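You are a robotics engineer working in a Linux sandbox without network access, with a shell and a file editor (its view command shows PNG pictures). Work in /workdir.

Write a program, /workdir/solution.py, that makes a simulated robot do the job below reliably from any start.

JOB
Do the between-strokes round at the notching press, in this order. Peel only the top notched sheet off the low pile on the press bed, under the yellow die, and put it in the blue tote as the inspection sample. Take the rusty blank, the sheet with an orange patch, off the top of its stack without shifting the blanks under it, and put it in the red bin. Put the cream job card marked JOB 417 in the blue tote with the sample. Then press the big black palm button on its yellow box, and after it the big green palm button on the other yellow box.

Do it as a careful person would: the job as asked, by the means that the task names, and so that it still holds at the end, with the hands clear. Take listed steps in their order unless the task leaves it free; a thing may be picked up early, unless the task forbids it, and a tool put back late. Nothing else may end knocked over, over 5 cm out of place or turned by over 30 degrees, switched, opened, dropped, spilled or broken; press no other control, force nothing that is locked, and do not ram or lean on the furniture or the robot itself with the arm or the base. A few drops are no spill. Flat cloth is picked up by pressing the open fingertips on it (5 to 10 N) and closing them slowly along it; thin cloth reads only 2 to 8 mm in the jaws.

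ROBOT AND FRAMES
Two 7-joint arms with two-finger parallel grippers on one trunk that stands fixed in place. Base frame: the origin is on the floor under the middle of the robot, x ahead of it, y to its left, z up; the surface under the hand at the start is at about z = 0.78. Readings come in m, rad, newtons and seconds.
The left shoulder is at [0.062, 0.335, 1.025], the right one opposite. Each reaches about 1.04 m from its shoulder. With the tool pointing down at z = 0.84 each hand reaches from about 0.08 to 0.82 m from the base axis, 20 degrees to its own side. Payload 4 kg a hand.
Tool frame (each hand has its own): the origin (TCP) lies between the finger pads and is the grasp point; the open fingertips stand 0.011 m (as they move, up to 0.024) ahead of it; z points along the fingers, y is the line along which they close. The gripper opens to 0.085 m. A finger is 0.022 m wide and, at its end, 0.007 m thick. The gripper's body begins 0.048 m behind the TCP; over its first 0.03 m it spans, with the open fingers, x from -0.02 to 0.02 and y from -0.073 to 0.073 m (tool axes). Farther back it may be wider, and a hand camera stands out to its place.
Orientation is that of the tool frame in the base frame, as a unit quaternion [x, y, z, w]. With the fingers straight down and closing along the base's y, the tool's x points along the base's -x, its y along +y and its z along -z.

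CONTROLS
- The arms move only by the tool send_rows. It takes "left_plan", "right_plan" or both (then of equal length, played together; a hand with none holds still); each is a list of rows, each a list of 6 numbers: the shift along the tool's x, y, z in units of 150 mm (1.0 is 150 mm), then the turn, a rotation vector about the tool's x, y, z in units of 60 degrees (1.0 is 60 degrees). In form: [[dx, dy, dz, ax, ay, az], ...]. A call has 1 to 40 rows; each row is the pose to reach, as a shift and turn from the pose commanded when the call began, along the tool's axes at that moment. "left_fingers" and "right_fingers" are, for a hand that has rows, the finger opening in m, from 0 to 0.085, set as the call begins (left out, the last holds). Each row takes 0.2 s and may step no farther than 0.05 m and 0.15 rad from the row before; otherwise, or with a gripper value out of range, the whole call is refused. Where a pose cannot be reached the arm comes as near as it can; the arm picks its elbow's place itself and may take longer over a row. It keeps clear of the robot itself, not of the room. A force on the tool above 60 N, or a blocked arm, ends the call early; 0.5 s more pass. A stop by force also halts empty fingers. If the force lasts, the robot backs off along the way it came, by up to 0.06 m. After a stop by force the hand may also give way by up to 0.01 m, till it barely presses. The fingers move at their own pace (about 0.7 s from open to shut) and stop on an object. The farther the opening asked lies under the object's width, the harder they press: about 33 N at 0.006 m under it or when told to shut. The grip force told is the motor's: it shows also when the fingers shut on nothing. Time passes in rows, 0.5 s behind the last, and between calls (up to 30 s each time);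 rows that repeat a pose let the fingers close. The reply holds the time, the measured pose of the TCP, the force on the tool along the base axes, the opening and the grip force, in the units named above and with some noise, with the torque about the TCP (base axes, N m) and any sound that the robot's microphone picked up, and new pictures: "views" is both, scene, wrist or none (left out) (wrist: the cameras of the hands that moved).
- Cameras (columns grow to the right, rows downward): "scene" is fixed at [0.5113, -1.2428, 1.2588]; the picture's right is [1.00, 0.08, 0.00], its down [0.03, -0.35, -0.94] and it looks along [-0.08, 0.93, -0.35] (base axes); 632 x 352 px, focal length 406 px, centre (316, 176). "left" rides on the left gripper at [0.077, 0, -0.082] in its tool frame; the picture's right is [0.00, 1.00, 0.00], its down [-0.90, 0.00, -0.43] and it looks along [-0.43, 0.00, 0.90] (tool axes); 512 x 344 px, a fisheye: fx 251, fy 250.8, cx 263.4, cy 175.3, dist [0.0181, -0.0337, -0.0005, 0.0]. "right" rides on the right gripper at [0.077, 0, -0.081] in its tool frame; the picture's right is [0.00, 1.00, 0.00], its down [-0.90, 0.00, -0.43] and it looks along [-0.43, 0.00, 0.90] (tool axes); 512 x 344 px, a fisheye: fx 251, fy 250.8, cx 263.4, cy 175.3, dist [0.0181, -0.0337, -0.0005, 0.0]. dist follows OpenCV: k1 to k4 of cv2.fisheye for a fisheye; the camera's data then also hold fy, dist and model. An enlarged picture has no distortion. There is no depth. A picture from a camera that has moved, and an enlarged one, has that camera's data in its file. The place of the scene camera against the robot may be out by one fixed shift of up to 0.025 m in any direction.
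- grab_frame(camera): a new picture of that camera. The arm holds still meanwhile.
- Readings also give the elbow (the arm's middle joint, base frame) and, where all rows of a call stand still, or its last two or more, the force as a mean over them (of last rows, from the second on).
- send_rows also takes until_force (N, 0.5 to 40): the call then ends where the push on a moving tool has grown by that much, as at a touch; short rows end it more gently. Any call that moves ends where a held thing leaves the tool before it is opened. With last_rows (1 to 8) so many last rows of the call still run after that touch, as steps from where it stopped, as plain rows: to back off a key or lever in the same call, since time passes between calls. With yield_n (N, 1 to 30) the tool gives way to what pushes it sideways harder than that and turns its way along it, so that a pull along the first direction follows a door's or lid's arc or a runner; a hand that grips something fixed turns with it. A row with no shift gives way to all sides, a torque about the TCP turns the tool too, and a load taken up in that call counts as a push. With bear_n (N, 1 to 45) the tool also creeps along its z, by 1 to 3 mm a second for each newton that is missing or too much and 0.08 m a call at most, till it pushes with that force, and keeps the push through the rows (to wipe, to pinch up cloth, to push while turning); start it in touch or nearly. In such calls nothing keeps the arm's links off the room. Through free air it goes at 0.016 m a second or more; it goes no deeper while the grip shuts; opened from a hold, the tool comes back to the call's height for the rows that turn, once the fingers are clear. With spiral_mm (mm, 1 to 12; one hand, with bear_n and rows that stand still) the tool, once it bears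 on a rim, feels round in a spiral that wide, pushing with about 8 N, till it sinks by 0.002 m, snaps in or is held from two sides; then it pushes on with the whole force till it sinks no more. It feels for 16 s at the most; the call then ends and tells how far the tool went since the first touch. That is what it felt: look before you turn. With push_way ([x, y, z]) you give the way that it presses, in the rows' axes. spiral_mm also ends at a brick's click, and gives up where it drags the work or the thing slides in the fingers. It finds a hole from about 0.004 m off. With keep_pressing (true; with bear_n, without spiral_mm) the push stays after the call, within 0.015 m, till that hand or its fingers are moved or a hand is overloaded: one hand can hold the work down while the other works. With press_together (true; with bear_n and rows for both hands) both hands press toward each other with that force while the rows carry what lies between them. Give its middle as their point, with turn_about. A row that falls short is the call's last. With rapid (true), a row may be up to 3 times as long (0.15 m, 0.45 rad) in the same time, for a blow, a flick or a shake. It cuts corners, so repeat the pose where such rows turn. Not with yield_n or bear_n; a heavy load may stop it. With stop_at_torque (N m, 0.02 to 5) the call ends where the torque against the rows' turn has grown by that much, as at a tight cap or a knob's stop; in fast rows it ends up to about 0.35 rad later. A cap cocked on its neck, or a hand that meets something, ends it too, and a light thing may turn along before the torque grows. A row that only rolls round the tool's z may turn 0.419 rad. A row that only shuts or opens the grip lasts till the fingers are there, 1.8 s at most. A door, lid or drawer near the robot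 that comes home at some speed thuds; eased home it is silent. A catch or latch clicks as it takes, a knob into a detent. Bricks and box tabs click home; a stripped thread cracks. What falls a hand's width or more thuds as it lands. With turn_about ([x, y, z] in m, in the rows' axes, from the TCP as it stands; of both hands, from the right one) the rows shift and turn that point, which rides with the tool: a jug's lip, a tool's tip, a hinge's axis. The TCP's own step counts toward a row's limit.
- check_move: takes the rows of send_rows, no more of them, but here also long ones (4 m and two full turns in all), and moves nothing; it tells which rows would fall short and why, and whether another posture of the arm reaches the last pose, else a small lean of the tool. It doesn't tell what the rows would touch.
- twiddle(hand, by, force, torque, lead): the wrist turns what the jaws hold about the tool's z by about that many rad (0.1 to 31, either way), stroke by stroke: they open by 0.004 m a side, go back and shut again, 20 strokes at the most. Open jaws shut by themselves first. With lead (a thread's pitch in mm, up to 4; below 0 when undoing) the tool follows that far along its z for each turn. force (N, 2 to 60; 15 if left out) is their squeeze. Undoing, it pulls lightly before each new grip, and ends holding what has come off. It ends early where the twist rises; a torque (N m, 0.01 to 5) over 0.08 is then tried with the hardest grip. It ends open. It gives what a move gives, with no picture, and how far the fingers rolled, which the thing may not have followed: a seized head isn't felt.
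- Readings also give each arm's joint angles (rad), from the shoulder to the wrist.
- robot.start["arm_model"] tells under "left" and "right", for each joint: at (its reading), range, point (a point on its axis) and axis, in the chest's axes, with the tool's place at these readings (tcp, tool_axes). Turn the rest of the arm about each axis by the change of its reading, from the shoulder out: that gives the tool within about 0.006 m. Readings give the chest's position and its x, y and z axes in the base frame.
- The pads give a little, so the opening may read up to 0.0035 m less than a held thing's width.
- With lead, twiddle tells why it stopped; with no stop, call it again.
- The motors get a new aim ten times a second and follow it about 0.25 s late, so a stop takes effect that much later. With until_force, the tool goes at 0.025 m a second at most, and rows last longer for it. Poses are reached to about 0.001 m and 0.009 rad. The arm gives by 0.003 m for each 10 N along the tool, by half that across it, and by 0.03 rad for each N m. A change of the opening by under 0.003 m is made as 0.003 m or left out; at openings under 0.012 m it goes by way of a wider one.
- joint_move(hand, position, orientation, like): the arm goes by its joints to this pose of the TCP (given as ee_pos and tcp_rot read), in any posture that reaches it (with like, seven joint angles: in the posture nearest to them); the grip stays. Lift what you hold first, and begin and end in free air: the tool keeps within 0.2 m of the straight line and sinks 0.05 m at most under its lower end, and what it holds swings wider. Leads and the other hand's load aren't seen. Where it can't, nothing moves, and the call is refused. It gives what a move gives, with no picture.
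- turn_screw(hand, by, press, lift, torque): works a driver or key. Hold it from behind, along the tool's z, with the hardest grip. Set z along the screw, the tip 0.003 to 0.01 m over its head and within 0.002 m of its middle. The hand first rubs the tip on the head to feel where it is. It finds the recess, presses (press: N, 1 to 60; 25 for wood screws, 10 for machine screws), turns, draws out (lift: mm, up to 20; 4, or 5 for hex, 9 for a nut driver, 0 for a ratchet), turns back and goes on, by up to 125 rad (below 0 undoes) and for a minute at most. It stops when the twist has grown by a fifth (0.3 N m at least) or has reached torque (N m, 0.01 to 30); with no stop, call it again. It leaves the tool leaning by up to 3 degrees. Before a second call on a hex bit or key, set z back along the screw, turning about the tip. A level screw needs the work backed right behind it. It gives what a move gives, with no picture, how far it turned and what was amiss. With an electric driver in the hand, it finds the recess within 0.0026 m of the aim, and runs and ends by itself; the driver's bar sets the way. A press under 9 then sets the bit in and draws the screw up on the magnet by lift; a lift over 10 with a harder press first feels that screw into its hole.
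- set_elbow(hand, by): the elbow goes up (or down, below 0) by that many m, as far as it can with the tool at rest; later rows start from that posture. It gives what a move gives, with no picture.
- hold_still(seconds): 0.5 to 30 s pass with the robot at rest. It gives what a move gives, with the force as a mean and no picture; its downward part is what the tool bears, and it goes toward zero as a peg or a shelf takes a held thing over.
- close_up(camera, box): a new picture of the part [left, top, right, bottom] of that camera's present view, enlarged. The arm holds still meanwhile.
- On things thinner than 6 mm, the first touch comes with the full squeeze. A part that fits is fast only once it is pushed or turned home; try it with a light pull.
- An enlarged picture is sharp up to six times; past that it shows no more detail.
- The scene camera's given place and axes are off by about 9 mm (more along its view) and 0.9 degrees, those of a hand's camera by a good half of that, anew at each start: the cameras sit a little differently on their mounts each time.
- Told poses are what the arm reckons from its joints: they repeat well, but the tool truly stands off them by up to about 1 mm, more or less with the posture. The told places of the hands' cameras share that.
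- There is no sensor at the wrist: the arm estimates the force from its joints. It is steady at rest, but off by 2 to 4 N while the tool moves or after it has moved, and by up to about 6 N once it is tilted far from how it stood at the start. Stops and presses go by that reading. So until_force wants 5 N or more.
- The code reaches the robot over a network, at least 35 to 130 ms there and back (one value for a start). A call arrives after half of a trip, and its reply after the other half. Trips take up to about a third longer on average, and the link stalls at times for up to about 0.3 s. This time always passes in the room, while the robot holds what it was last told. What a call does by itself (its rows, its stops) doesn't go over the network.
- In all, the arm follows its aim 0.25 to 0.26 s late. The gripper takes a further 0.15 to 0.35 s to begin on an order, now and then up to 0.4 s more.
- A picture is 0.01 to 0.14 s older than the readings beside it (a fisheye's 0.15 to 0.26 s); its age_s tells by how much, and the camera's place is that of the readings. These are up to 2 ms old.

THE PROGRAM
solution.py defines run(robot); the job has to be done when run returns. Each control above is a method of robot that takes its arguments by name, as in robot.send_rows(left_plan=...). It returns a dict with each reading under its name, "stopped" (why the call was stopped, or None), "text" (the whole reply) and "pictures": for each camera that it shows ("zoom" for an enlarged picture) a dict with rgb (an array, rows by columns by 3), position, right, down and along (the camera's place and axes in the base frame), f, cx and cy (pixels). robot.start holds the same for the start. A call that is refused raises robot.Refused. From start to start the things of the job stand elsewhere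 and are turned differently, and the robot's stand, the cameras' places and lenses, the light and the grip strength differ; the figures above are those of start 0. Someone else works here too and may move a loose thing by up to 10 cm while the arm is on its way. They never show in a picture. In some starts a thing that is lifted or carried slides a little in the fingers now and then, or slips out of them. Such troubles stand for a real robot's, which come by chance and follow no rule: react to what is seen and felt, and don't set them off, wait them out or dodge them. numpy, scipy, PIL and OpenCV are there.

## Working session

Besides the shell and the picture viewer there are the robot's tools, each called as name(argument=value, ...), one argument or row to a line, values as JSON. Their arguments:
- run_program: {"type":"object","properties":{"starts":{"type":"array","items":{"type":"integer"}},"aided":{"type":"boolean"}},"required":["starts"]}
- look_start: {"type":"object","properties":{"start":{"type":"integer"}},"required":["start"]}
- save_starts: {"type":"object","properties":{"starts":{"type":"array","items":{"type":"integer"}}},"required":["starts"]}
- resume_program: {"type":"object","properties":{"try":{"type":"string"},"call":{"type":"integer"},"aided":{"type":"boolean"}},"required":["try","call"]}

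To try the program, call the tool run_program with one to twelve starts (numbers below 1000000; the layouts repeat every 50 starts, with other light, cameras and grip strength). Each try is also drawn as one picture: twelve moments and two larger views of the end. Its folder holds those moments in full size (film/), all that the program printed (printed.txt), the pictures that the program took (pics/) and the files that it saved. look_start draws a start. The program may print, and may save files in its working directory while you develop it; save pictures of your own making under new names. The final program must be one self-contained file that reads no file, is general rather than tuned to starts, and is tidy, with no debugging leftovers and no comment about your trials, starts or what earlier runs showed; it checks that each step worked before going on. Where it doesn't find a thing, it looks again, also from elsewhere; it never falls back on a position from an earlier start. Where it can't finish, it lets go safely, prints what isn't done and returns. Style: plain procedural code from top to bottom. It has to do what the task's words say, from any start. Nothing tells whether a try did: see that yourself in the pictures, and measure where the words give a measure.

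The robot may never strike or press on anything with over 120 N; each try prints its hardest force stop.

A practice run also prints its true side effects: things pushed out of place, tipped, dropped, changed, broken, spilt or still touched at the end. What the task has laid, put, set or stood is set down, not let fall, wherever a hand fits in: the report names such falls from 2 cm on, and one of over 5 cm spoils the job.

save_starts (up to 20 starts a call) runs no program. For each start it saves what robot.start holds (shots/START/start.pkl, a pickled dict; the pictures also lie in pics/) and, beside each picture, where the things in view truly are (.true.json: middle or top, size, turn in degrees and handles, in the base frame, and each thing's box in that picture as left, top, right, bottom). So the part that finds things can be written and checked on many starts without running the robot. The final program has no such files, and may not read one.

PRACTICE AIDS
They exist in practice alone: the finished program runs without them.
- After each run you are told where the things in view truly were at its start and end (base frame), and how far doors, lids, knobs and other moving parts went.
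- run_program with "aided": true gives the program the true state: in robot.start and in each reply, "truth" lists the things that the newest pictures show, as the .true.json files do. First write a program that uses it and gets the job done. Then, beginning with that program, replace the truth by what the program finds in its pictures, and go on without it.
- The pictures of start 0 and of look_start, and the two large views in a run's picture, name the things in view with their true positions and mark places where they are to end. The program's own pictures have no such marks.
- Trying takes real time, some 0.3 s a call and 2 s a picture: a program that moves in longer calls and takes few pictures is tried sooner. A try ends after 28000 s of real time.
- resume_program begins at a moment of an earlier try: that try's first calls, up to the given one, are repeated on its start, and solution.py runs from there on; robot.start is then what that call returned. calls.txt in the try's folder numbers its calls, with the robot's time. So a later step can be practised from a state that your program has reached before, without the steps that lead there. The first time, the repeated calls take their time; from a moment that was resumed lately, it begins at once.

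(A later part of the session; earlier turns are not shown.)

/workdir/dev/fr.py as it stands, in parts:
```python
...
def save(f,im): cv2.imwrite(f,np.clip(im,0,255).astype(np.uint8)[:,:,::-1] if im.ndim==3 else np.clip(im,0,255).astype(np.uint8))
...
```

run_program(
  starts=[1031,1032,1033,1034,1035,1036,1037,1038,1039,1040],
)

```text
start 1031: the program ran to its end; ended at 427 s after 200 calls; force stops 0; side effects: none; picture: runs/068_start1031/film.png
truly, at the start (base frame, m): notched sheet middle [0.819, -0.203, 0.787], turned -77.0 degrees; dispatch tote middle [0.372, -0.434, 0.84], turned 118.0 degrees; rusty blank middle [0.702, 0.234, 0.88], turned -90.0 degrees; reject bin middle [0.318, 0.215, 0.842], turned 96.0 degrees; job card middle [0.269, -0.14, 0.811], turned -90.0 degrees; black palm button middle [0.535, -0.02, 0.849], slid to -0.0 (shut 0.0, open 0.006); green palm button middle [0.535, -0.4, 0.849], slid to -0.0 (shut 0.0, open 0.006); counter reset button middle [0.515, 0.155, 0.852], slid to -0.0 (shut 0.0, open 0.005); sanding block middle [0.269, -0.14, 0.795], turned -90.0 degrees; mode selector middle [0.53, 0.25, 0.854], turned to 0.0 degrees (shut 0.0, open 60.0); stop button middle [0.52, 0.315, 0.852], slid to -0.0 (shut 0.0, open 0.005); start button middle [0.52, 0.365, 0.852], slid to -0.0 (shut 0.0, open 0.005)
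truly, at the end (base frame, m): notched sheet middle [0.385, -0.426, 0.784], turned -61.0 degrees; dispatch tote middle [0.372, -0.434, 0.84], turned 118.0 degrees; rusty blank middle [0.317, 0.22, 0.784], turned 6.0 degrees; reject bin middle [0.318, 0.215, 0.843], turned 96.0 degrees; job card middle [0.331, -0.455, 0.786], turned -61.0 degrees; black palm button middle [0.535, -0.02, 0.849], slid to -0.0 (shut 0.0, open 0.006); green palm button middle [0.535, -0.4, 0.849], slid to -0.0 (shut 0.0, open 0.006); big spanner middle [0.255, 0.674, 0.785], turned -88.0 degrees; marker pen middle [0.35, 0.65, 0.789], turned -82.0 degrees; shank nut middle [0.939, -0.249, 1.039], turned to 0.0 degrees (shut 0.0, open 360.0)
truly, parts that move: black palm button slides from 0 (shut) to 6 (open) mm: -0 at the start, -0 to 6 on the way, -0 at the end; green palm button slides from 0 (shut) to 6 (open) mm: -0 at the start, -0 to 6 on the way, -0 at the end; counter reset button slides from 0 (shut) to 5 (open) mm: -0 at the start, -0 to -0 on the way, -0 at the end; mode selector turns from 0 (shut) to 60 (open) degrees: 0 at the start, 0 to 0 on the way, 0 at the end; stop button slides from 0 (shut) to 5 (open) mm: -0 at the start, -0 to -0 on the way, -0 at the end; start button slides from 0 (shut) to 5 (open) mm: -0 at the start, -0 to -0 on the way, -0 at the end; emergency stop knob slides from 0 (shut) to 8 (open) mm: 0 at the start, 0 to 0 on the way, 0 at the end; mains isolator turns from 0 (shut) to 90 (open) degrees: 90 at the start, 90 to 90 on the way, 90 at the end
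The round is done.

start 1032: the program ran to its end; ended at 455 s after 213 calls; force stops 0; side effects: none; picture: runs/068_start1032/film.png
truly, at the start (base frame, m): notched sheet middle [0.819, -0.103, 0.787], turned -77.0 degrees; dispatch tote middle [0.347, -0.556, 0.84], turned 128.0 degrees; rusty blank middle [0.702, 0.334, 0.88], turned -90.0 degrees; reject bin middle [0.368, 0.18, 0.843], turned 9.0 degrees; job card middle [0.3, -0.226, 0.811], turned -90.0 degrees; black palm button middle [0.535, 0.08, 0.849], slid to -0.0 (shut 0.0, open 0.006); green palm button middle [0.535, -0.3, 0.849], slid to -0.0 (shut 0.0, open 0.006); sanding block middle [0.3, -0.226, 0.795], turned -90.0 degrees; counter reset button middle [0.515, 0.255, 0.852], slid to -0.0 (shut 0.0, open 0.005)
truly, at the end (base frame, m): notched sheet middle [0.359, -0.546, 0.784], turned -51.0 degrees; dispatch tote middle [0.347, -0.556, 0.84], turned 128.0 degrees; rusty blank middle [0.363, 0.18, 0.784], turned -81.0 degrees; reject bin middle [0.368, 0.18, 0.843], turned 9.0 degrees; job card middle [0.334, -0.567, 0.786], turned -141.0 degrees; black palm button middle [0.535, 0.08, 0.849], slid to -0.0 (shut 0.0, open 0.006); green palm button middle [0.535, -0.3, 0.849], slid to -0.0 (shut 0.0, open 0.006); big spanner middle [0.255, 0.774, 0.785], turned -88.0 degrees; marker pen middle [0.35, 0.75, 0.789], turned -82.0 degrees; sanding block middle [0.301, -0.221, 0.795], turned -92.0 degrees; shank nut middle [0.939, -0.149, 1.039], turned to 0.0 degrees (shut 0.0, open 360.0); emergency stop knob middle [0.535, 0.53, 0.869], slid to 0.0 (shut 0.0, open 0.008)
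truly, parts that move: black palm button slides from 0 (shut) to 6 (open) mm: -0 at the start, -0 to 6 on the way, -0 at the end; green palm button slides from 0 (shut) to 6 (open) mm: -0 at the start, -0 to 6 on the way, -0 at the end; counter reset button slides from 0 (shut) to 5 (open) mm: -0 at the start, -0 to -0 on the way, -0 at the end; mode selector turns from 0 (shut) to 60 (open) degrees: 0 at the start, 0 to 0 on the way, 0 at the end; stop button slides from 0 (shut) to 5 (open) mm: -0 at the start, -0 to -0 on the way, -0 at the end; emergency stop knob slides from 0 (shut) to 8 (open) mm: 0 at the start, 0 to 0 on the way, 0 at the end; start button slides from 0 (shut) to 5 (open) mm: -0 at the start, -0 to -0 on the way, -0 at the end; mains isolator turns from 0 (shut) to 90 (open) degrees: 90 at the start, 90 to 90 on the way, 90 at the end
The round is done.

start 1033: the program ran to its end; ended at 426 s after 189 calls; force stops 0; side effects: none; picture: runs/068_start1033/film.png
truly, at the start (base frame, m): notched sheet middle [0.819, -0.103, 0.787], turned -77.0 degrees; dispatch tote middle [0.34, -0.269, 0.84], turned -90.0 degrees; rusty blank middle [0.702, 0.334, 0.88], turned -90.0 degrees; reject bin middle [0.316, 0.37, 0.842], turned 59.0 degrees; job card middle [0.3, 0.061, 0.811], turned -90.0 degrees; black palm button middle [0.535, 0.08, 0.849], slid to -0.0 (shut 0.0, open 0.006); green palm button middle [0.535, -0.3, 0.849], slid to -0.0 (shut 0.0, open 0.006); counter reset button middle [0.515, 0.255, 0.852], slid to -0.0 (shut 0.0, open 0.005); sanding block middle [0.3, 0.061, 0.795], turned -90.0 degrees; mode selector middle [0.53, 0.35, 0.854], turned to 0.0 degrees (shut 0.0, open 60.0)
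truly, at the end (base frame, m): notched sheet middle [0.319, -0.267, 0.784], turned 90.0 degrees; dispatch tote middle [0.34, -0.269, 0.84], turned -90.0 degrees; rusty blank middle [0.313, 0.367, 0.784], turned -31.0 degrees; reject bin middle [0.316, 0.37, 0.843], turned 59.0 degrees; job card middle [0.296, -0.265, 0.786], turned 90.0 degrees; black palm button middle [0.535, 0.08, 0.849], slid to -0.0 (shut 0.0, open 0.006); green palm button middle [0.535, -0.3, 0.849], slid to -0.0 (shut 0.0, open 0.006); big spanner middle [0.255, 0.774, 0.785], turned -88.0 degrees; marker pen middle [0.35, 0.75, 0.789], turned -82.0 degrees; emergency stop knob middle [0.535, 0.53, 0.869], slid to 0.0 (shut 0.0, open 0.008)
truly, parts that move: black palm button slides from 0 (shut) to 6 (open) mm: -0 at the start, -0 to 6 on the way, -0 at the end; green palm button slides from 0 (shut) to 6 (open) mm: -0 at the start, -0 to 6 on the way, -0 at the end; counter reset button slides from 0 (shut) to 5 (open) mm: -0 at the start, -0 to -0 on the way, -0 at the end; mode selector turns from 0 (shut) to 60 (open) degrees: 0 at the start, 0 to 0 on the way, 0 at the end; stop button slides from 0 (shut) to 5 (open) mm: -0 at the start, -0 to -0 on the way, -0 at the end; emergency stop knob slides from 0 (shut) to 8 (open) mm: 0 at the start, 0 to 0 on the way, 0 at the end; start button slides from 0 (shut) to 5 (open) mm: -0 at the start, -0 to -0 on the way, -0 at the end; mains isolator turns from 0 (shut) to 90 (open) degrees: 90 at the start, 90 to 90 on the way, 90 at the end
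The round is done.

start 1034: the program ran to its end; ended at 436 s after 206 calls; force stops 0; side effects: none; picture: runs/068_start1034/film.png
truly, at the start (base frame, m): notched sheet middle [0.819, -0.103, 0.787], turned -77.0 degrees; dispatch tote middle [0.363, -0.555, 0.84], turned 160.0 degrees; rusty blank middle [0.702, 0.334, 0.88], turned -90.0 degrees; reject bin middle [0.321, 0.164, 0.843], turned -112.0 degrees; job card middle [0.3, -0.213, 0.811], turned -90.0 degrees; black palm button middle [0.535, 0.08, 0.849], slid to -0.0 (shut 0.0, open 0.006); green palm button middle [0.535, -0.3, 0.849], slid to -0.0 (shut 0.0, open 0.006); counter reset button middle [0.515, 0.255, 0.852], slid to -0.0 (shut 0.0, open 0.005); sanding block middle [0.3, -0.213, 0.795], turned -90.0 degrees; mode selector middle [0.53, 0.35, 0.854], turned to 0.0 degrees (shut 0.0, open 60.0); steel blank middle [0.702, 0.334, 0.879], turned -91.0 degrees; steel blank middle [0.702, 0.334, 0.879], turned -91.0 degrees; steel blank middle [0.702, 0.334, 0.878], turned -91.0 degrees; steel blank middle [0.703, 0.334, 0.877], turned -91.0 degrees; steel blank middle [0.701, 0.335, 0.875], turned -92.0 degrees; steel blank middle [0.702, 0.335, 0.876], turned -91.0 degrees
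truly, at the end (base frame, m): notched sheet middle [0.353, -0.572, 0.784], turned 160.0 degrees; dispatch tote middle [0.363, -0.555, 0.84], turned 160.0 degrees; rusty blank middle [0.318, 0.161, 0.784], turned 158.0 degrees; reject bin middle [0.321, 0.164, 0.843], turned -112.0 degrees; job card middle [0.356, -0.57, 0.786], turned -110.0 degrees; black palm button middle [0.535, 0.08, 0.849], slid to -0.0 (shut 0.0, open 0.006); green palm button middle [0.535, -0.3, 0.849], slid to -0.0 (shut 0.0, open 0.006); big spanner middle [0.255, 0.774, 0.785], turned -88.0 degrees; marker pen middle [0.35, 0.75, 0.789], turned -82.0 degrees; sanding block middle [0.302, -0.206, 0.795], turned -92.0 degrees; shank nut middle [0.939, -0.149, 1.039], turned to 0.0 degrees (shut 0.0, open 360.0); emergency stop knob middle [0.535, 0.53, 0.869], slid to 0.0 (shut 0.0, open 0.008)
truly, parts that move: black palm button slides from 0 (shut) to 6 (open) mm: -0 at the start, -0 to 6 on the way, -0 at the end; green palm button slides from 0 (shut) to 6 (open) mm: -0 at the start, -0 to 6 on the way, -0 at the end; counter reset button slides from 0 (shut) to 5 (open) mm: -0 at the start, -0 to -0 on the way, -0 at the end; mode selector turns from 0 (shut) to 60 (open) degrees: 0 at the start, 0 to 0 on the way, 0 at the end; stop button slides from 0 (shut) to 5 (open) mm: -0 at the start, -0 to -0 on the way, -0 at the end; emergency stop knob slides from 0 (shut) to 8 (open) mm: 0 at the start, 0 to 0 on the way, 0 at the end; start button slides from 0 (shut) to 5 (open) mm: -0 at the start, -0 to -0 on the way, -0 at the end; mains isolator turns from 0 (shut) to 90 (open) degrees: 90 at the start, 90 to 90 on the way, 90 at the end
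The round is done.

start 1035: the program ran to its end; ended at 407 s after 178 calls; force stops 0; side effects: none; picture: runs/068_start1035/film.png
truly, at the start (base frame, m): notched sheet middle [0.869, -0.003, 0.787], turned -77.0 degrees; dispatch tote middle [0.433, -0.445, 0.84], turned 63.0 degrees; rusty blank middle [0.752, 0.434, 0.88], turned -90.0 degrees; reject bin middle [0.385, 0.191, 0.842], turned -61.0 degrees; job card middle [0.35, -0.018, 0.811], turned -90.0 degrees; black palm button middle [0.585, 0.18, 0.849], slid to -0.0 (shut 0.0, open 0.006); green palm button middle [0.585, -0.2, 0.849], slid to -0.0 (shut 0.0, open 0.006); counter reset button middle [0.565, 0.355, 0.852], slid to -0.0 (shut 0.0, open 0.005); mode selector middle [0.58, 0.45, 0.854], turned to 0.0 degrees (shut 0.0, open 60.0)
truly, at the end (base frame, m): notched sheet middle [0.449, -0.453, 0.784], turned -117.0 degrees; dispatch tote middle [0.433, -0.445, 0.84], turned 63.0 degrees; rusty blank middle [0.382, 0.188, 0.784], turned -152.0 degrees; reject bin middle [0.385, 0.191, 0.843], turned -61.0 degrees; job card middle [0.46, -0.389, 0.786], turned -118.0 degrees; black palm button middle [0.585, 0.18, 0.849], slid to -0.0 (shut 0.0, open 0.006); green palm button middle [0.585, -0.2, 0.849], slid to -0.0 (shut 0.0, open 0.006); sanding block middle [0.352, -0.02, 0.795], turned -89.0 degrees; big spanner middle [0.305, 0.874, 0.785], turned -88.0 degrees
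truly, parts that move: black palm button slides from 0 (shut) to 6 (open) mm: -0 at the start, -0 to 6 on the way, -0 at the end; green palm button slides from 0 (shut) to 6 (open) mm: -0 at the start, -0 to 6 on the way, -0 at the end; counter reset button slides from 0 (shut) to 5 (open) mm: -0 at the start, -0 to -0 on the way, -0 at the end; mode selector turns from 0 (shut) to 60 (open) degrees: 0 at the start, 0 to 0 on the way, 0 at the end; stop button slides from 0 (shut) to 5 (open) mm: -0 at the start, -0 to -0 on the way, -0 at the end; start button slides from 0 (shut) to 5 (open) mm: -0 at the start, -0 to -0 on the way, -0 at the end; emergency stop knob slides from 0 (shut) to 8 (open) mm: 0 at the start, 0 to 0 on the way, 0 at the end; mains isolator turns from 0 (shut) to 90 (open) degrees: 90 at the start, 90 to 90 on the way, 90 at the end
The round is done.

start 1036: the program ran to its end; ended at 453 s after 216 calls; force stops 0; side effects: none; picture: runs/068_start1036/film.png
truly, at the start (base frame, m): notched sheet middle [0.819, -0.153, 0.787], turned -77.0 degrees; dispatch tote middle [0.334, -0.418, 0.84], turned 96.0 degrees; rusty blank middle [0.702, 0.284, 0.88], turned -90.0 degrees; reject bin middle [0.346, 0.3, 0.842], turned -1.0 degrees; job card middle [0.3, -0.039, 0.811], turned -90.0 degrees; black palm button middle [0.535, 0.03, 0.849], slid to -0.0 (shut 0.0, open 0.006); green palm button middle [0.535, -0.35, 0.849], slid to -0.0 (shut 0.0, open 0.006); counter reset button middle [0.515, 0.205, 0.852], slid to -0.0 (shut 0.0, open 0.005); mode selector middle [0.53, 0.3, 0.854], turned to 0.0 degrees (shut 0.0, open 60.0); sanding block middle [0.3, -0.039, 0.795], turned -90.0 degrees; stop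 button middle [0.52, 0.365, 0.852], slid to -0.0 (shut 0.0, open 0.005)
truly, at the end (base frame, m): notched sheet middle [0.315, -0.418, 0.784], turned 97.0 degrees; dispatch tote middle [0.334, -0.418, 0.84], turned 96.0 degrees; rusty blank middle [0.341, 0.302, 0.784], turned -91.0 degrees; reject bin middle [0.346, 0.3, 0.843], turned -1.0 degrees; job card middle [0.29, -0.425, 0.786], turned -84.0 degrees; black palm button middle [0.535, 0.03, 0.849], slid to -0.0 (shut 0.0, open 0.006); green palm button middle [0.535, -0.35, 0.849], slid to -0.0 (shut 0.0, open 0.006); big spanner middle [0.255, 0.724, 0.785], turned -88.0 degrees; marker pen middle [0.35, 0.7, 0.789], turned -82.0 degrees; shank nut middle [0.939, -0.199, 1.039], turned to 0.0 degrees (shut 0.0, open 360.0)
truly, parts that move: black palm button slides from 0 (shut) to 6 (open) mm: -0 at the start, -0 to 6 on the way, -0 at the end; green palm button slides from 0 (shut) to 6 (open) mm: -0 at the start, -0 to 6 on the way, -0 at the end; counter reset button slides from 0 (shut) to 5 (open) mm: -0 at the start, -0 to -0 on the way, -0 at the end; mode selector turns from 0 (shut) to 60 (open) degrees: 0 at the start, 0 to 0 on the way, 0 at the end; stop button slides from 0 (shut) to 5 (open) mm: -0 at the start, -0 to -0 on the way, -0 at the end; start button slides from 0 (shut) to 5 (open) mm: -0 at the start, -0 to -0 on the way, -0 at the end; emergency stop knob slides from 0 (shut) to 8 (open) mm: 0 at the start, 0 to 0 on the way, 0 at the end; mains isolator turns from 0 (shut) to 90 (open) degrees: 90 at the start, 90 to 90 on the way, 90 at the end
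The round is done.

start 1037: the program ran to its end; ended at 440 s after 198 calls; force stops 0; side effects: none; picture: runs/068_start1037/film.png
truly, at the start (base frame, m): notched sheet middle [0.819, -0.153, 0.787], turned -77.0 degrees; dispatch tote middle [0.36, -0.458, 0.84], turned -147.0 degrees; rusty blank middle [0.702, 0.284, 0.88], turned -90.0 degrees; reject bin middle [0.338, 0.315, 0.842], turned -98.0 degrees; job card middle [0.3, 0.013, 0.811], turned -90.0 degrees; black palm button middle [0.535, 0.03, 0.849], slid to -0.0 (shut 0.0, open 0.006); green palm button middle [0.535, -0.35, 0.849], slid to -0.0 (shut 0.0, open 0.006); counter reset button middle [0.515, 0.205, 0.852], slid to -0.0 (shut 0.0, open 0.005); mode selector middle [0.53, 0.3, 0.854], turned to 0.0 degrees (shut 0.0, open 60.0); sanding block middle [0.3, 0.013, 0.795], turned -90.0 degrees; stop button middle [0.52, 0.365, 0.852], slid to -0.0 (shut 0.0, open 0.005); steel blank middle [0.702, 0.284, 0.879], turned -91.0 degrees; steel blank middle [0.702, 0.284, 0.879], turned -91.0 degrees; steel blank middle [0.702, 0.284, 0.878], turned -91.0 degrees; steel blank middle [0.703, 0.284, 0.877], turned -91.0 degrees; steel blank middle [0.701, 0.285, 0.875], turned -92.0 degrees
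truly, at the end (base frame, m): notched sheet middle [0.372, -0.471, 0.784], turned -147.0 degrees; dispatch tote middle [0.36, -0.458, 0.84], turned -147.0 degrees; rusty blank middle [0.339, 0.318, 0.784], turned -8.0 degrees; reject bin middle [0.338, 0.315, 0.843], turned -98.0 degrees; job card middle [0.351, -0.409, 0.786], turned -147.0 degrees; black palm button middle [0.535, 0.03, 0.849], slid to -0.0 (shut 0.0, open 0.006); green palm button middle [0.535, -0.35, 0.849], slid to -0.0 (shut 0.0, open 0.006); big spanner middle [0.255, 0.724, 0.785], turned -88.0 degrees; marker pen middle [0.35, 0.7, 0.789], turned -82.0 degrees; shank nut middle [0.939, -0.199, 1.039], turned to 0.0 degrees (shut 0.0, open 360.0)
truly, parts that move: black palm button slides from 0 (shut) to 6 (open) mm: -0 at the start, -0 to 6 on the way, -0 at the end; green palm button slides from 0 (shut) to 6 (open) mm: -0 at the start, -0 to 6 on the way, -0 at the end; counter reset button slides from 0 (shut) to 5 (open) mm: -0 at the start, -0 to -0 on the way, -0 at the end; mode selector turns from 0 (shut) to 60 (open) degrees: 0 at the start, 0 to 0 on the way, 0 at the end; stop button slides from 0 (shut) to 5 (open) mm: -0 at the start, -0 to -0 on the way, -0 at the end; start button slides from 0 (shut) to 5 (open) mm: -0 at the start, -0 to -0 on the way, -0 at the end; emergency stop knob slides from 0 (shut) to 8 (open) mm: 0 at the start, 0 to 0 on the way, 0 at the end; mains isolator turns from 0 (shut) to 90 (open) degrees: 90 at the start, 90 to 90 on the way, 90 at the end
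The round is done.

start 1038: the program ran to its end; ended at 450 s after 209 calls; force stops 0; side effects: none; picture: runs/068_start1038/film.png
truly, at the start (base frame, m): notched sheet middle [0.819, -0.103, 0.787], turned -77.0 degrees; dispatch tote middle [0.367, -0.309, 0.84], turned 71.0 degrees; rusty blank middle [0.702, 0.334, 0.88], turned -90.0 degrees; reject bin middle [0.285, 0.346, 0.842], turned 178.0 degrees; job card middle [0.3, 0.076, 0.811], turned -90.0 degrees; black palm button middle [0.535, 0.08, 0.849], slid to -0.0 (shut 0.0, open 0.006); green palm button middle [0.535, -0.3, 0.849], slid to -0.0 (shut 0.0, open 0.006); counter reset button middle [0.515, 0.255, 0.852], slid to -0.0 (shut 0.0, open 0.005); mode selector middle [0.53, 0.35, 0.854], turned to 0.0 degrees (shut 0.0, open 60.0); stop button middle [0.52, 0.415, 0.852], slid to -0.0 (shut 0.0, open 0.005); sanding block middle [0.3, 0.076, 0.795], turned -90.0 degrees; mains isolator middle [0.43, -0.78, 0.863], turned to 90.0 degrees (shut 0.0, open 90.0); start button middle [0.52, 0.465, 0.852], slid to -0.0 (shut 0.0, open 0.005); steel blank middle [0.702, 0.334, 0.879], turned -91.0 degrees; steel blank middle [0.702, 0.334, 0.879], turned -91.0 degrees; steel blank middle [0.702, 0.334, 0.878], turned -91.0 degrees
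truly, at the end (base frame, m): notched sheet middle [0.384, -0.317, 0.784], turned -109.0 degrees; dispatch tote middle [0.367, -0.309, 0.84], turned 71.0 degrees; rusty blank middle [0.284, 0.346, 0.784], turned 88.0 degrees; reject bin middle [0.285, 0.346, 0.843], turned 178.0 degrees; job card middle [0.387, -0.247, 0.786], turned -109.0 degrees; black palm button middle [0.535, 0.08, 0.849], slid to -0.0 (shut 0.0, open 0.006); green palm button middle [0.535, -0.3, 0.849], slid to -0.0 (shut 0.0, open 0.006); big spanner middle [0.255, 0.774, 0.785], turned -88.0 degrees; marker pen middle [0.35, 0.75, 0.789], turned -82.0 degrees; shank nut middle [0.939, -0.149, 1.039], turned to 0.0 degrees (shut 0.0, open 360.0); emergency stop knob middle [0.535, 0.53, 0.869], slid to 0.0 (shut 0.0, open 0.008)
truly, parts that move: black palm button slides from 0 (shut) to 6 (open) mm: -0 at the start, -0 to 6 on the way, -0 at the end; green palm button slides from 0 (shut) to 6 (open) mm: -0 at the start, -0 to 6 on the way, -0 at the end; counter reset button slides from 0 (shut) to 5 (open) mm: -0 at the start, -0 to -0 on the way, -0 at the end; mode selector turns from 0 (shut) to 60 (open) degrees: 0 at the start, 0 to 0 on the way, 0 at the end; stop button slides from 0 (shut) to 5 (open) mm: -0 at the start, -0 to -0 on the way, -0 at the end; mains isolator turns from 0 (shut) to 90 (open) degrees: 90 at the start, 90 to 90 on the way, 90 at the end; start button slides from 0 (shut) to 5 (open) mm: -0 at the start, -0 to -0 on the way, -0 at the end; emergency stop knob slides from 0 (shut) to 8 (open) mm: 0 at the start, 0 to 0 on the way, 0 at the end
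The round is done.

start 1039: the program ran to its end; ended at 450 s after 199 calls; force stops 0; side effects: none; picture: runs/068_start1039/film.png
truly, at the start (base frame, m): notched sheet middle [0.869, -0.203, 0.787], turned -77.0 degrees; dispatch tote middle [0.408, -0.399, 0.84], turned 66.0 degrees; rusty blank middle [0.752, 0.234, 0.88], turned -90.0 degrees; reject bin middle [0.377, 0.142, 0.842], turned 179.0 degrees; job card middle [0.35, -0.054, 0.811], turned -90.0 degrees; black palm button middle [0.585, -0.02, 0.849], slid to -0.0 (shut 0.0, open 0.006); green palm button middle [0.585, -0.4, 0.849], slid to -0.0 (shut 0.0, open 0.006); counter reset button middle [0.565, 0.155, 0.852], slid to -0.0 (shut 0.0, open 0.005); sanding block middle [0.35, -0.054, 0.795], turned -90.0 degrees; mode selector middle [0.58, 0.25, 0.854], turned to 0.0 degrees (shut 0.0, open 60.0); stop button middle [0.57, 0.315, 0.852], slid to -0.0 (shut 0.0, open 0.005)
truly, at the end (base frame, m): notched sheet middle [0.427, -0.405, 0.784], turned -113.0 degrees; dispatch tote middle [0.408, -0.399, 0.84], turned 66.0 degrees; rusty blank middle [0.381, 0.143, 0.784], turned -92.0 degrees; reject bin middle [0.377, 0.142, 0.843], turned 179.0 degrees; job card middle [0.376, -0.364, 0.786], turned -113.0 degrees; black palm button middle [0.585, -0.02, 0.849], slid to -0.0 (shut 0.0, open 0.006); green palm button middle [0.585, -0.4, 0.849], slid to -0.0 (shut 0.0, open 0.006); marker pen middle [0.4, 0.65, 0.789], turned -82.0 degrees
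truly, parts that move: black palm button slides from 0 (shut) to 6 (open) mm: -0 at the start, -0 to 6 on the way, -0 at the end; green palm button slides from 0 (shut) to 6 (open) mm: -0 at the start, -0 to 6 on the way, -0 at the end; counter reset button slides from 0 (shut) to 5 (open) mm: -0 at the start, -0 to -0 on the way, -0 at the end; mode selector turns from 0 (shut) to 60 (open) degrees: 0 at the start, 0 to 0 on the way, 0 at the end; stop button slides from 0 (shut) to 5 (open) mm: -0 at the start, -0 to -0 on the way, -0 at the end; start button slides from 0 (shut) to 5 (open) mm: -0 at the start, -0 to -0 on the way, -0 at the end; emergency stop knob slides from 0 (shut) to 8 (open) mm: 0 at the start, 0 to 0 on the way, 0 at the end; mains isolator turns from 0 (shut) to 90 (open) degrees: 90 at the start, 90 to 90 on the way, 90 at the end
The round is done.

start 1040: the program ran to its end; ended at 408 s after 182 calls; force stops 0; side effects: none; picture: runs/068_start1040/film.png
truly, at the start (base frame, m): notched sheet middle [0.819, -0.203, 0.787], turned -77.0 degrees; dispatch tote middle [0.343, -0.365, 0.84], turned 85.0 degrees; rusty blank middle [0.702, 0.234, 0.88], turned -90.0 degrees; reject bin middle [0.397, 0.261, 0.842], turned -178.0 degrees; job card middle [0.3, -0.052, 0.811], turned -90.0 degrees; black palm button middle [0.535, -0.02, 0.849], slid to -0.0 (shut 0.0, open 0.006); green palm button middle [0.535, -0.4, 0.849], slid to -0.0 (shut 0.0, open 0.006); counter reset button middle [0.515, 0.155, 0.852], slid to -0.0 (shut 0.0, open 0.005); mode selector middle [0.53, 0.25, 0.854], turned to 0.0 degrees (shut 0.0, open 60.0); stop button middle [0.52, 0.315, 0.852], slid to -0.0 (shut 0.0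, open 0.005); start button middle [0.52, 0.365, 0.852], slid to -0.0 (shut 0.0, open 0.005); steel blank middle [0.702, 0.234, 0.879], turned -91.0 degrees; steel blank middle [0.701, 0.235, 0.875], turned -92.0 degrees; steel blank middle [0.702, 0.235, 0.876], turned -91.0 degrees; strapped blank bundle middle [0.703, 0.236, 0.859], turned -92.0 degrees; sanding block middle [0.3, -0.052, 0.795], turned -90.0 degrees
truly, at the end (base frame, m): notched sheet middle [0.325, -0.366, 0.784], turned 85.0 degrees; dispatch tote middle [0.343, -0.365, 0.84], turned 85.0 degrees; rusty blank middle [0.4, 0.263, 0.784], turned -88.0 degrees; reject bin middle [0.397, 0.261, 0.843], turned -178.0 degrees; job card middle [0.299, -0.362, 0.786], turned -95.0 degrees; black palm button middle [0.535, -0.02, 0.849], slid to -0.0 (shut 0.0, open 0.006); green palm button middle [0.535, -0.4, 0.849], slid to -0.0 (shut 0.0, open 0.006); big spanner middle [0.255, 0.674, 0.785], turned -88.0 degrees; marker pen middle [0.35, 0.65, 0.789], turned -82.0 degrees; shank nut middle [0.939, -0.249, 1.039], turned to 0.0 degrees (shut 0.0, open 360.0)
truly, parts that move: black palm button slides from 0 (shut) to 6 (open) mm: -0 at the start, -0 to 6 on the way, -0 at the end; green palm button slides from 0 (shut) to 6 (open) mm: -0 at the start, -0 to 6 on the way, -0 at the end; counter reset button slides from 0 (shut) to 5 (open) mm: -0 at the start, -0 to -0 on the way, -0 at the end; mode selector turns from 0 (shut) to 60 (open) degrees: 0 at the start, 0 to 0 on the way, 0 at the end; stop button slides from 0 (shut) to 5 (open) mm: -0 at the start, -0 to -0 on the way, -0 at the end; start button slides from 0 (shut) to 5 (open) mm: -0 at the start, -0 to -0 on the way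, -0 at the end; emergency stop knob slides from 0 (shut) to 8 (open) mm: 0 at the start, 0 to 0 on the way, 0 at the end; mains isolator turns from 0 (shut) to 90 (open) degrees: 90 at the start, 90 to 90 on the way, 90 at the end
The round is done.
```

```bash
cd /workdir; ls runs/068_start1031 runs/068_start1031/film; head -3 runs/068_start1031/calls.txt | cut -c1-200; for r in runs/068*; do echo "$(basename $r): $(grep -ci 'thud' $r/calls.txt) thud, $(grep -c 'left the tool' $r/calls.txt) left, $(grep -c 'rapid' $r/calls.txt) flicks, $(grep -c 'bear_n' $r/calls.txt) bear, $(cat $r/printed.txt | tr '\n' ' ')"; done; python - <<'E'
from PIL import Image
import glob
fs=sorted(glob.glob('/workdir/runs/068_*/film.png'))
W=Image.new('RGB',(1600,1250))
for i,f in enumerate(fs):
    im=Image.open(f); w,h=im.size
    W.paste(im.crop((0,600,w,h)).resize((800,250)),((i%2)*800,(i//2)*250))
W.save('/tmp/ends068.png')
E
```

```text
runs/068_start1031:
calls.txt
film
film.png
pics
printed.txt
solution.py

runs/068_start1031/film:
00_0s.png
01_22s.png
02_46s.png
03_73s.png
04_96s.png
05_144s.png
06_170s.png
07_205s.png
08_243s.png
09_310s.png
10_367s.png
11_427s.png
1 1.9 s send_rows
2 11.1 s joint_move
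3 12.1 s hold_still
068_start1031: 0 thud, 0 left, 0 flicks, 0 bear, The round is done. 
068_start1032: 0 thud, 0 left, 0 flicks, 0 bear, The round is done. 
068_start1033: 0 thud, 0 left, 0 flicks, 0 bear, The round is done. 
068_start1034: 0 thud, 0 left, 0 flicks, 0 bear, The round is done. 
068_start1035: 0 thud, 0 left, 0 flicks, 0 bear, The round is done. 
068_start1036: 0 thud, 0 left, 0 flicks, 0 bear, The round is done. 
068_start1037: 0 thud, 0 left, 0 flicks, 0 bear, The round is done. 
068_start1038: 0 thud, 0 left, 0 flicks, 0 bear, The round is done. 
068_start1039: 0 thud, 0 left, 0 flicks, 0 bear, The round is done. 
068_start1040: 0 thud, 0 left, 0 flicks, 0 bear, The round is done. 
```

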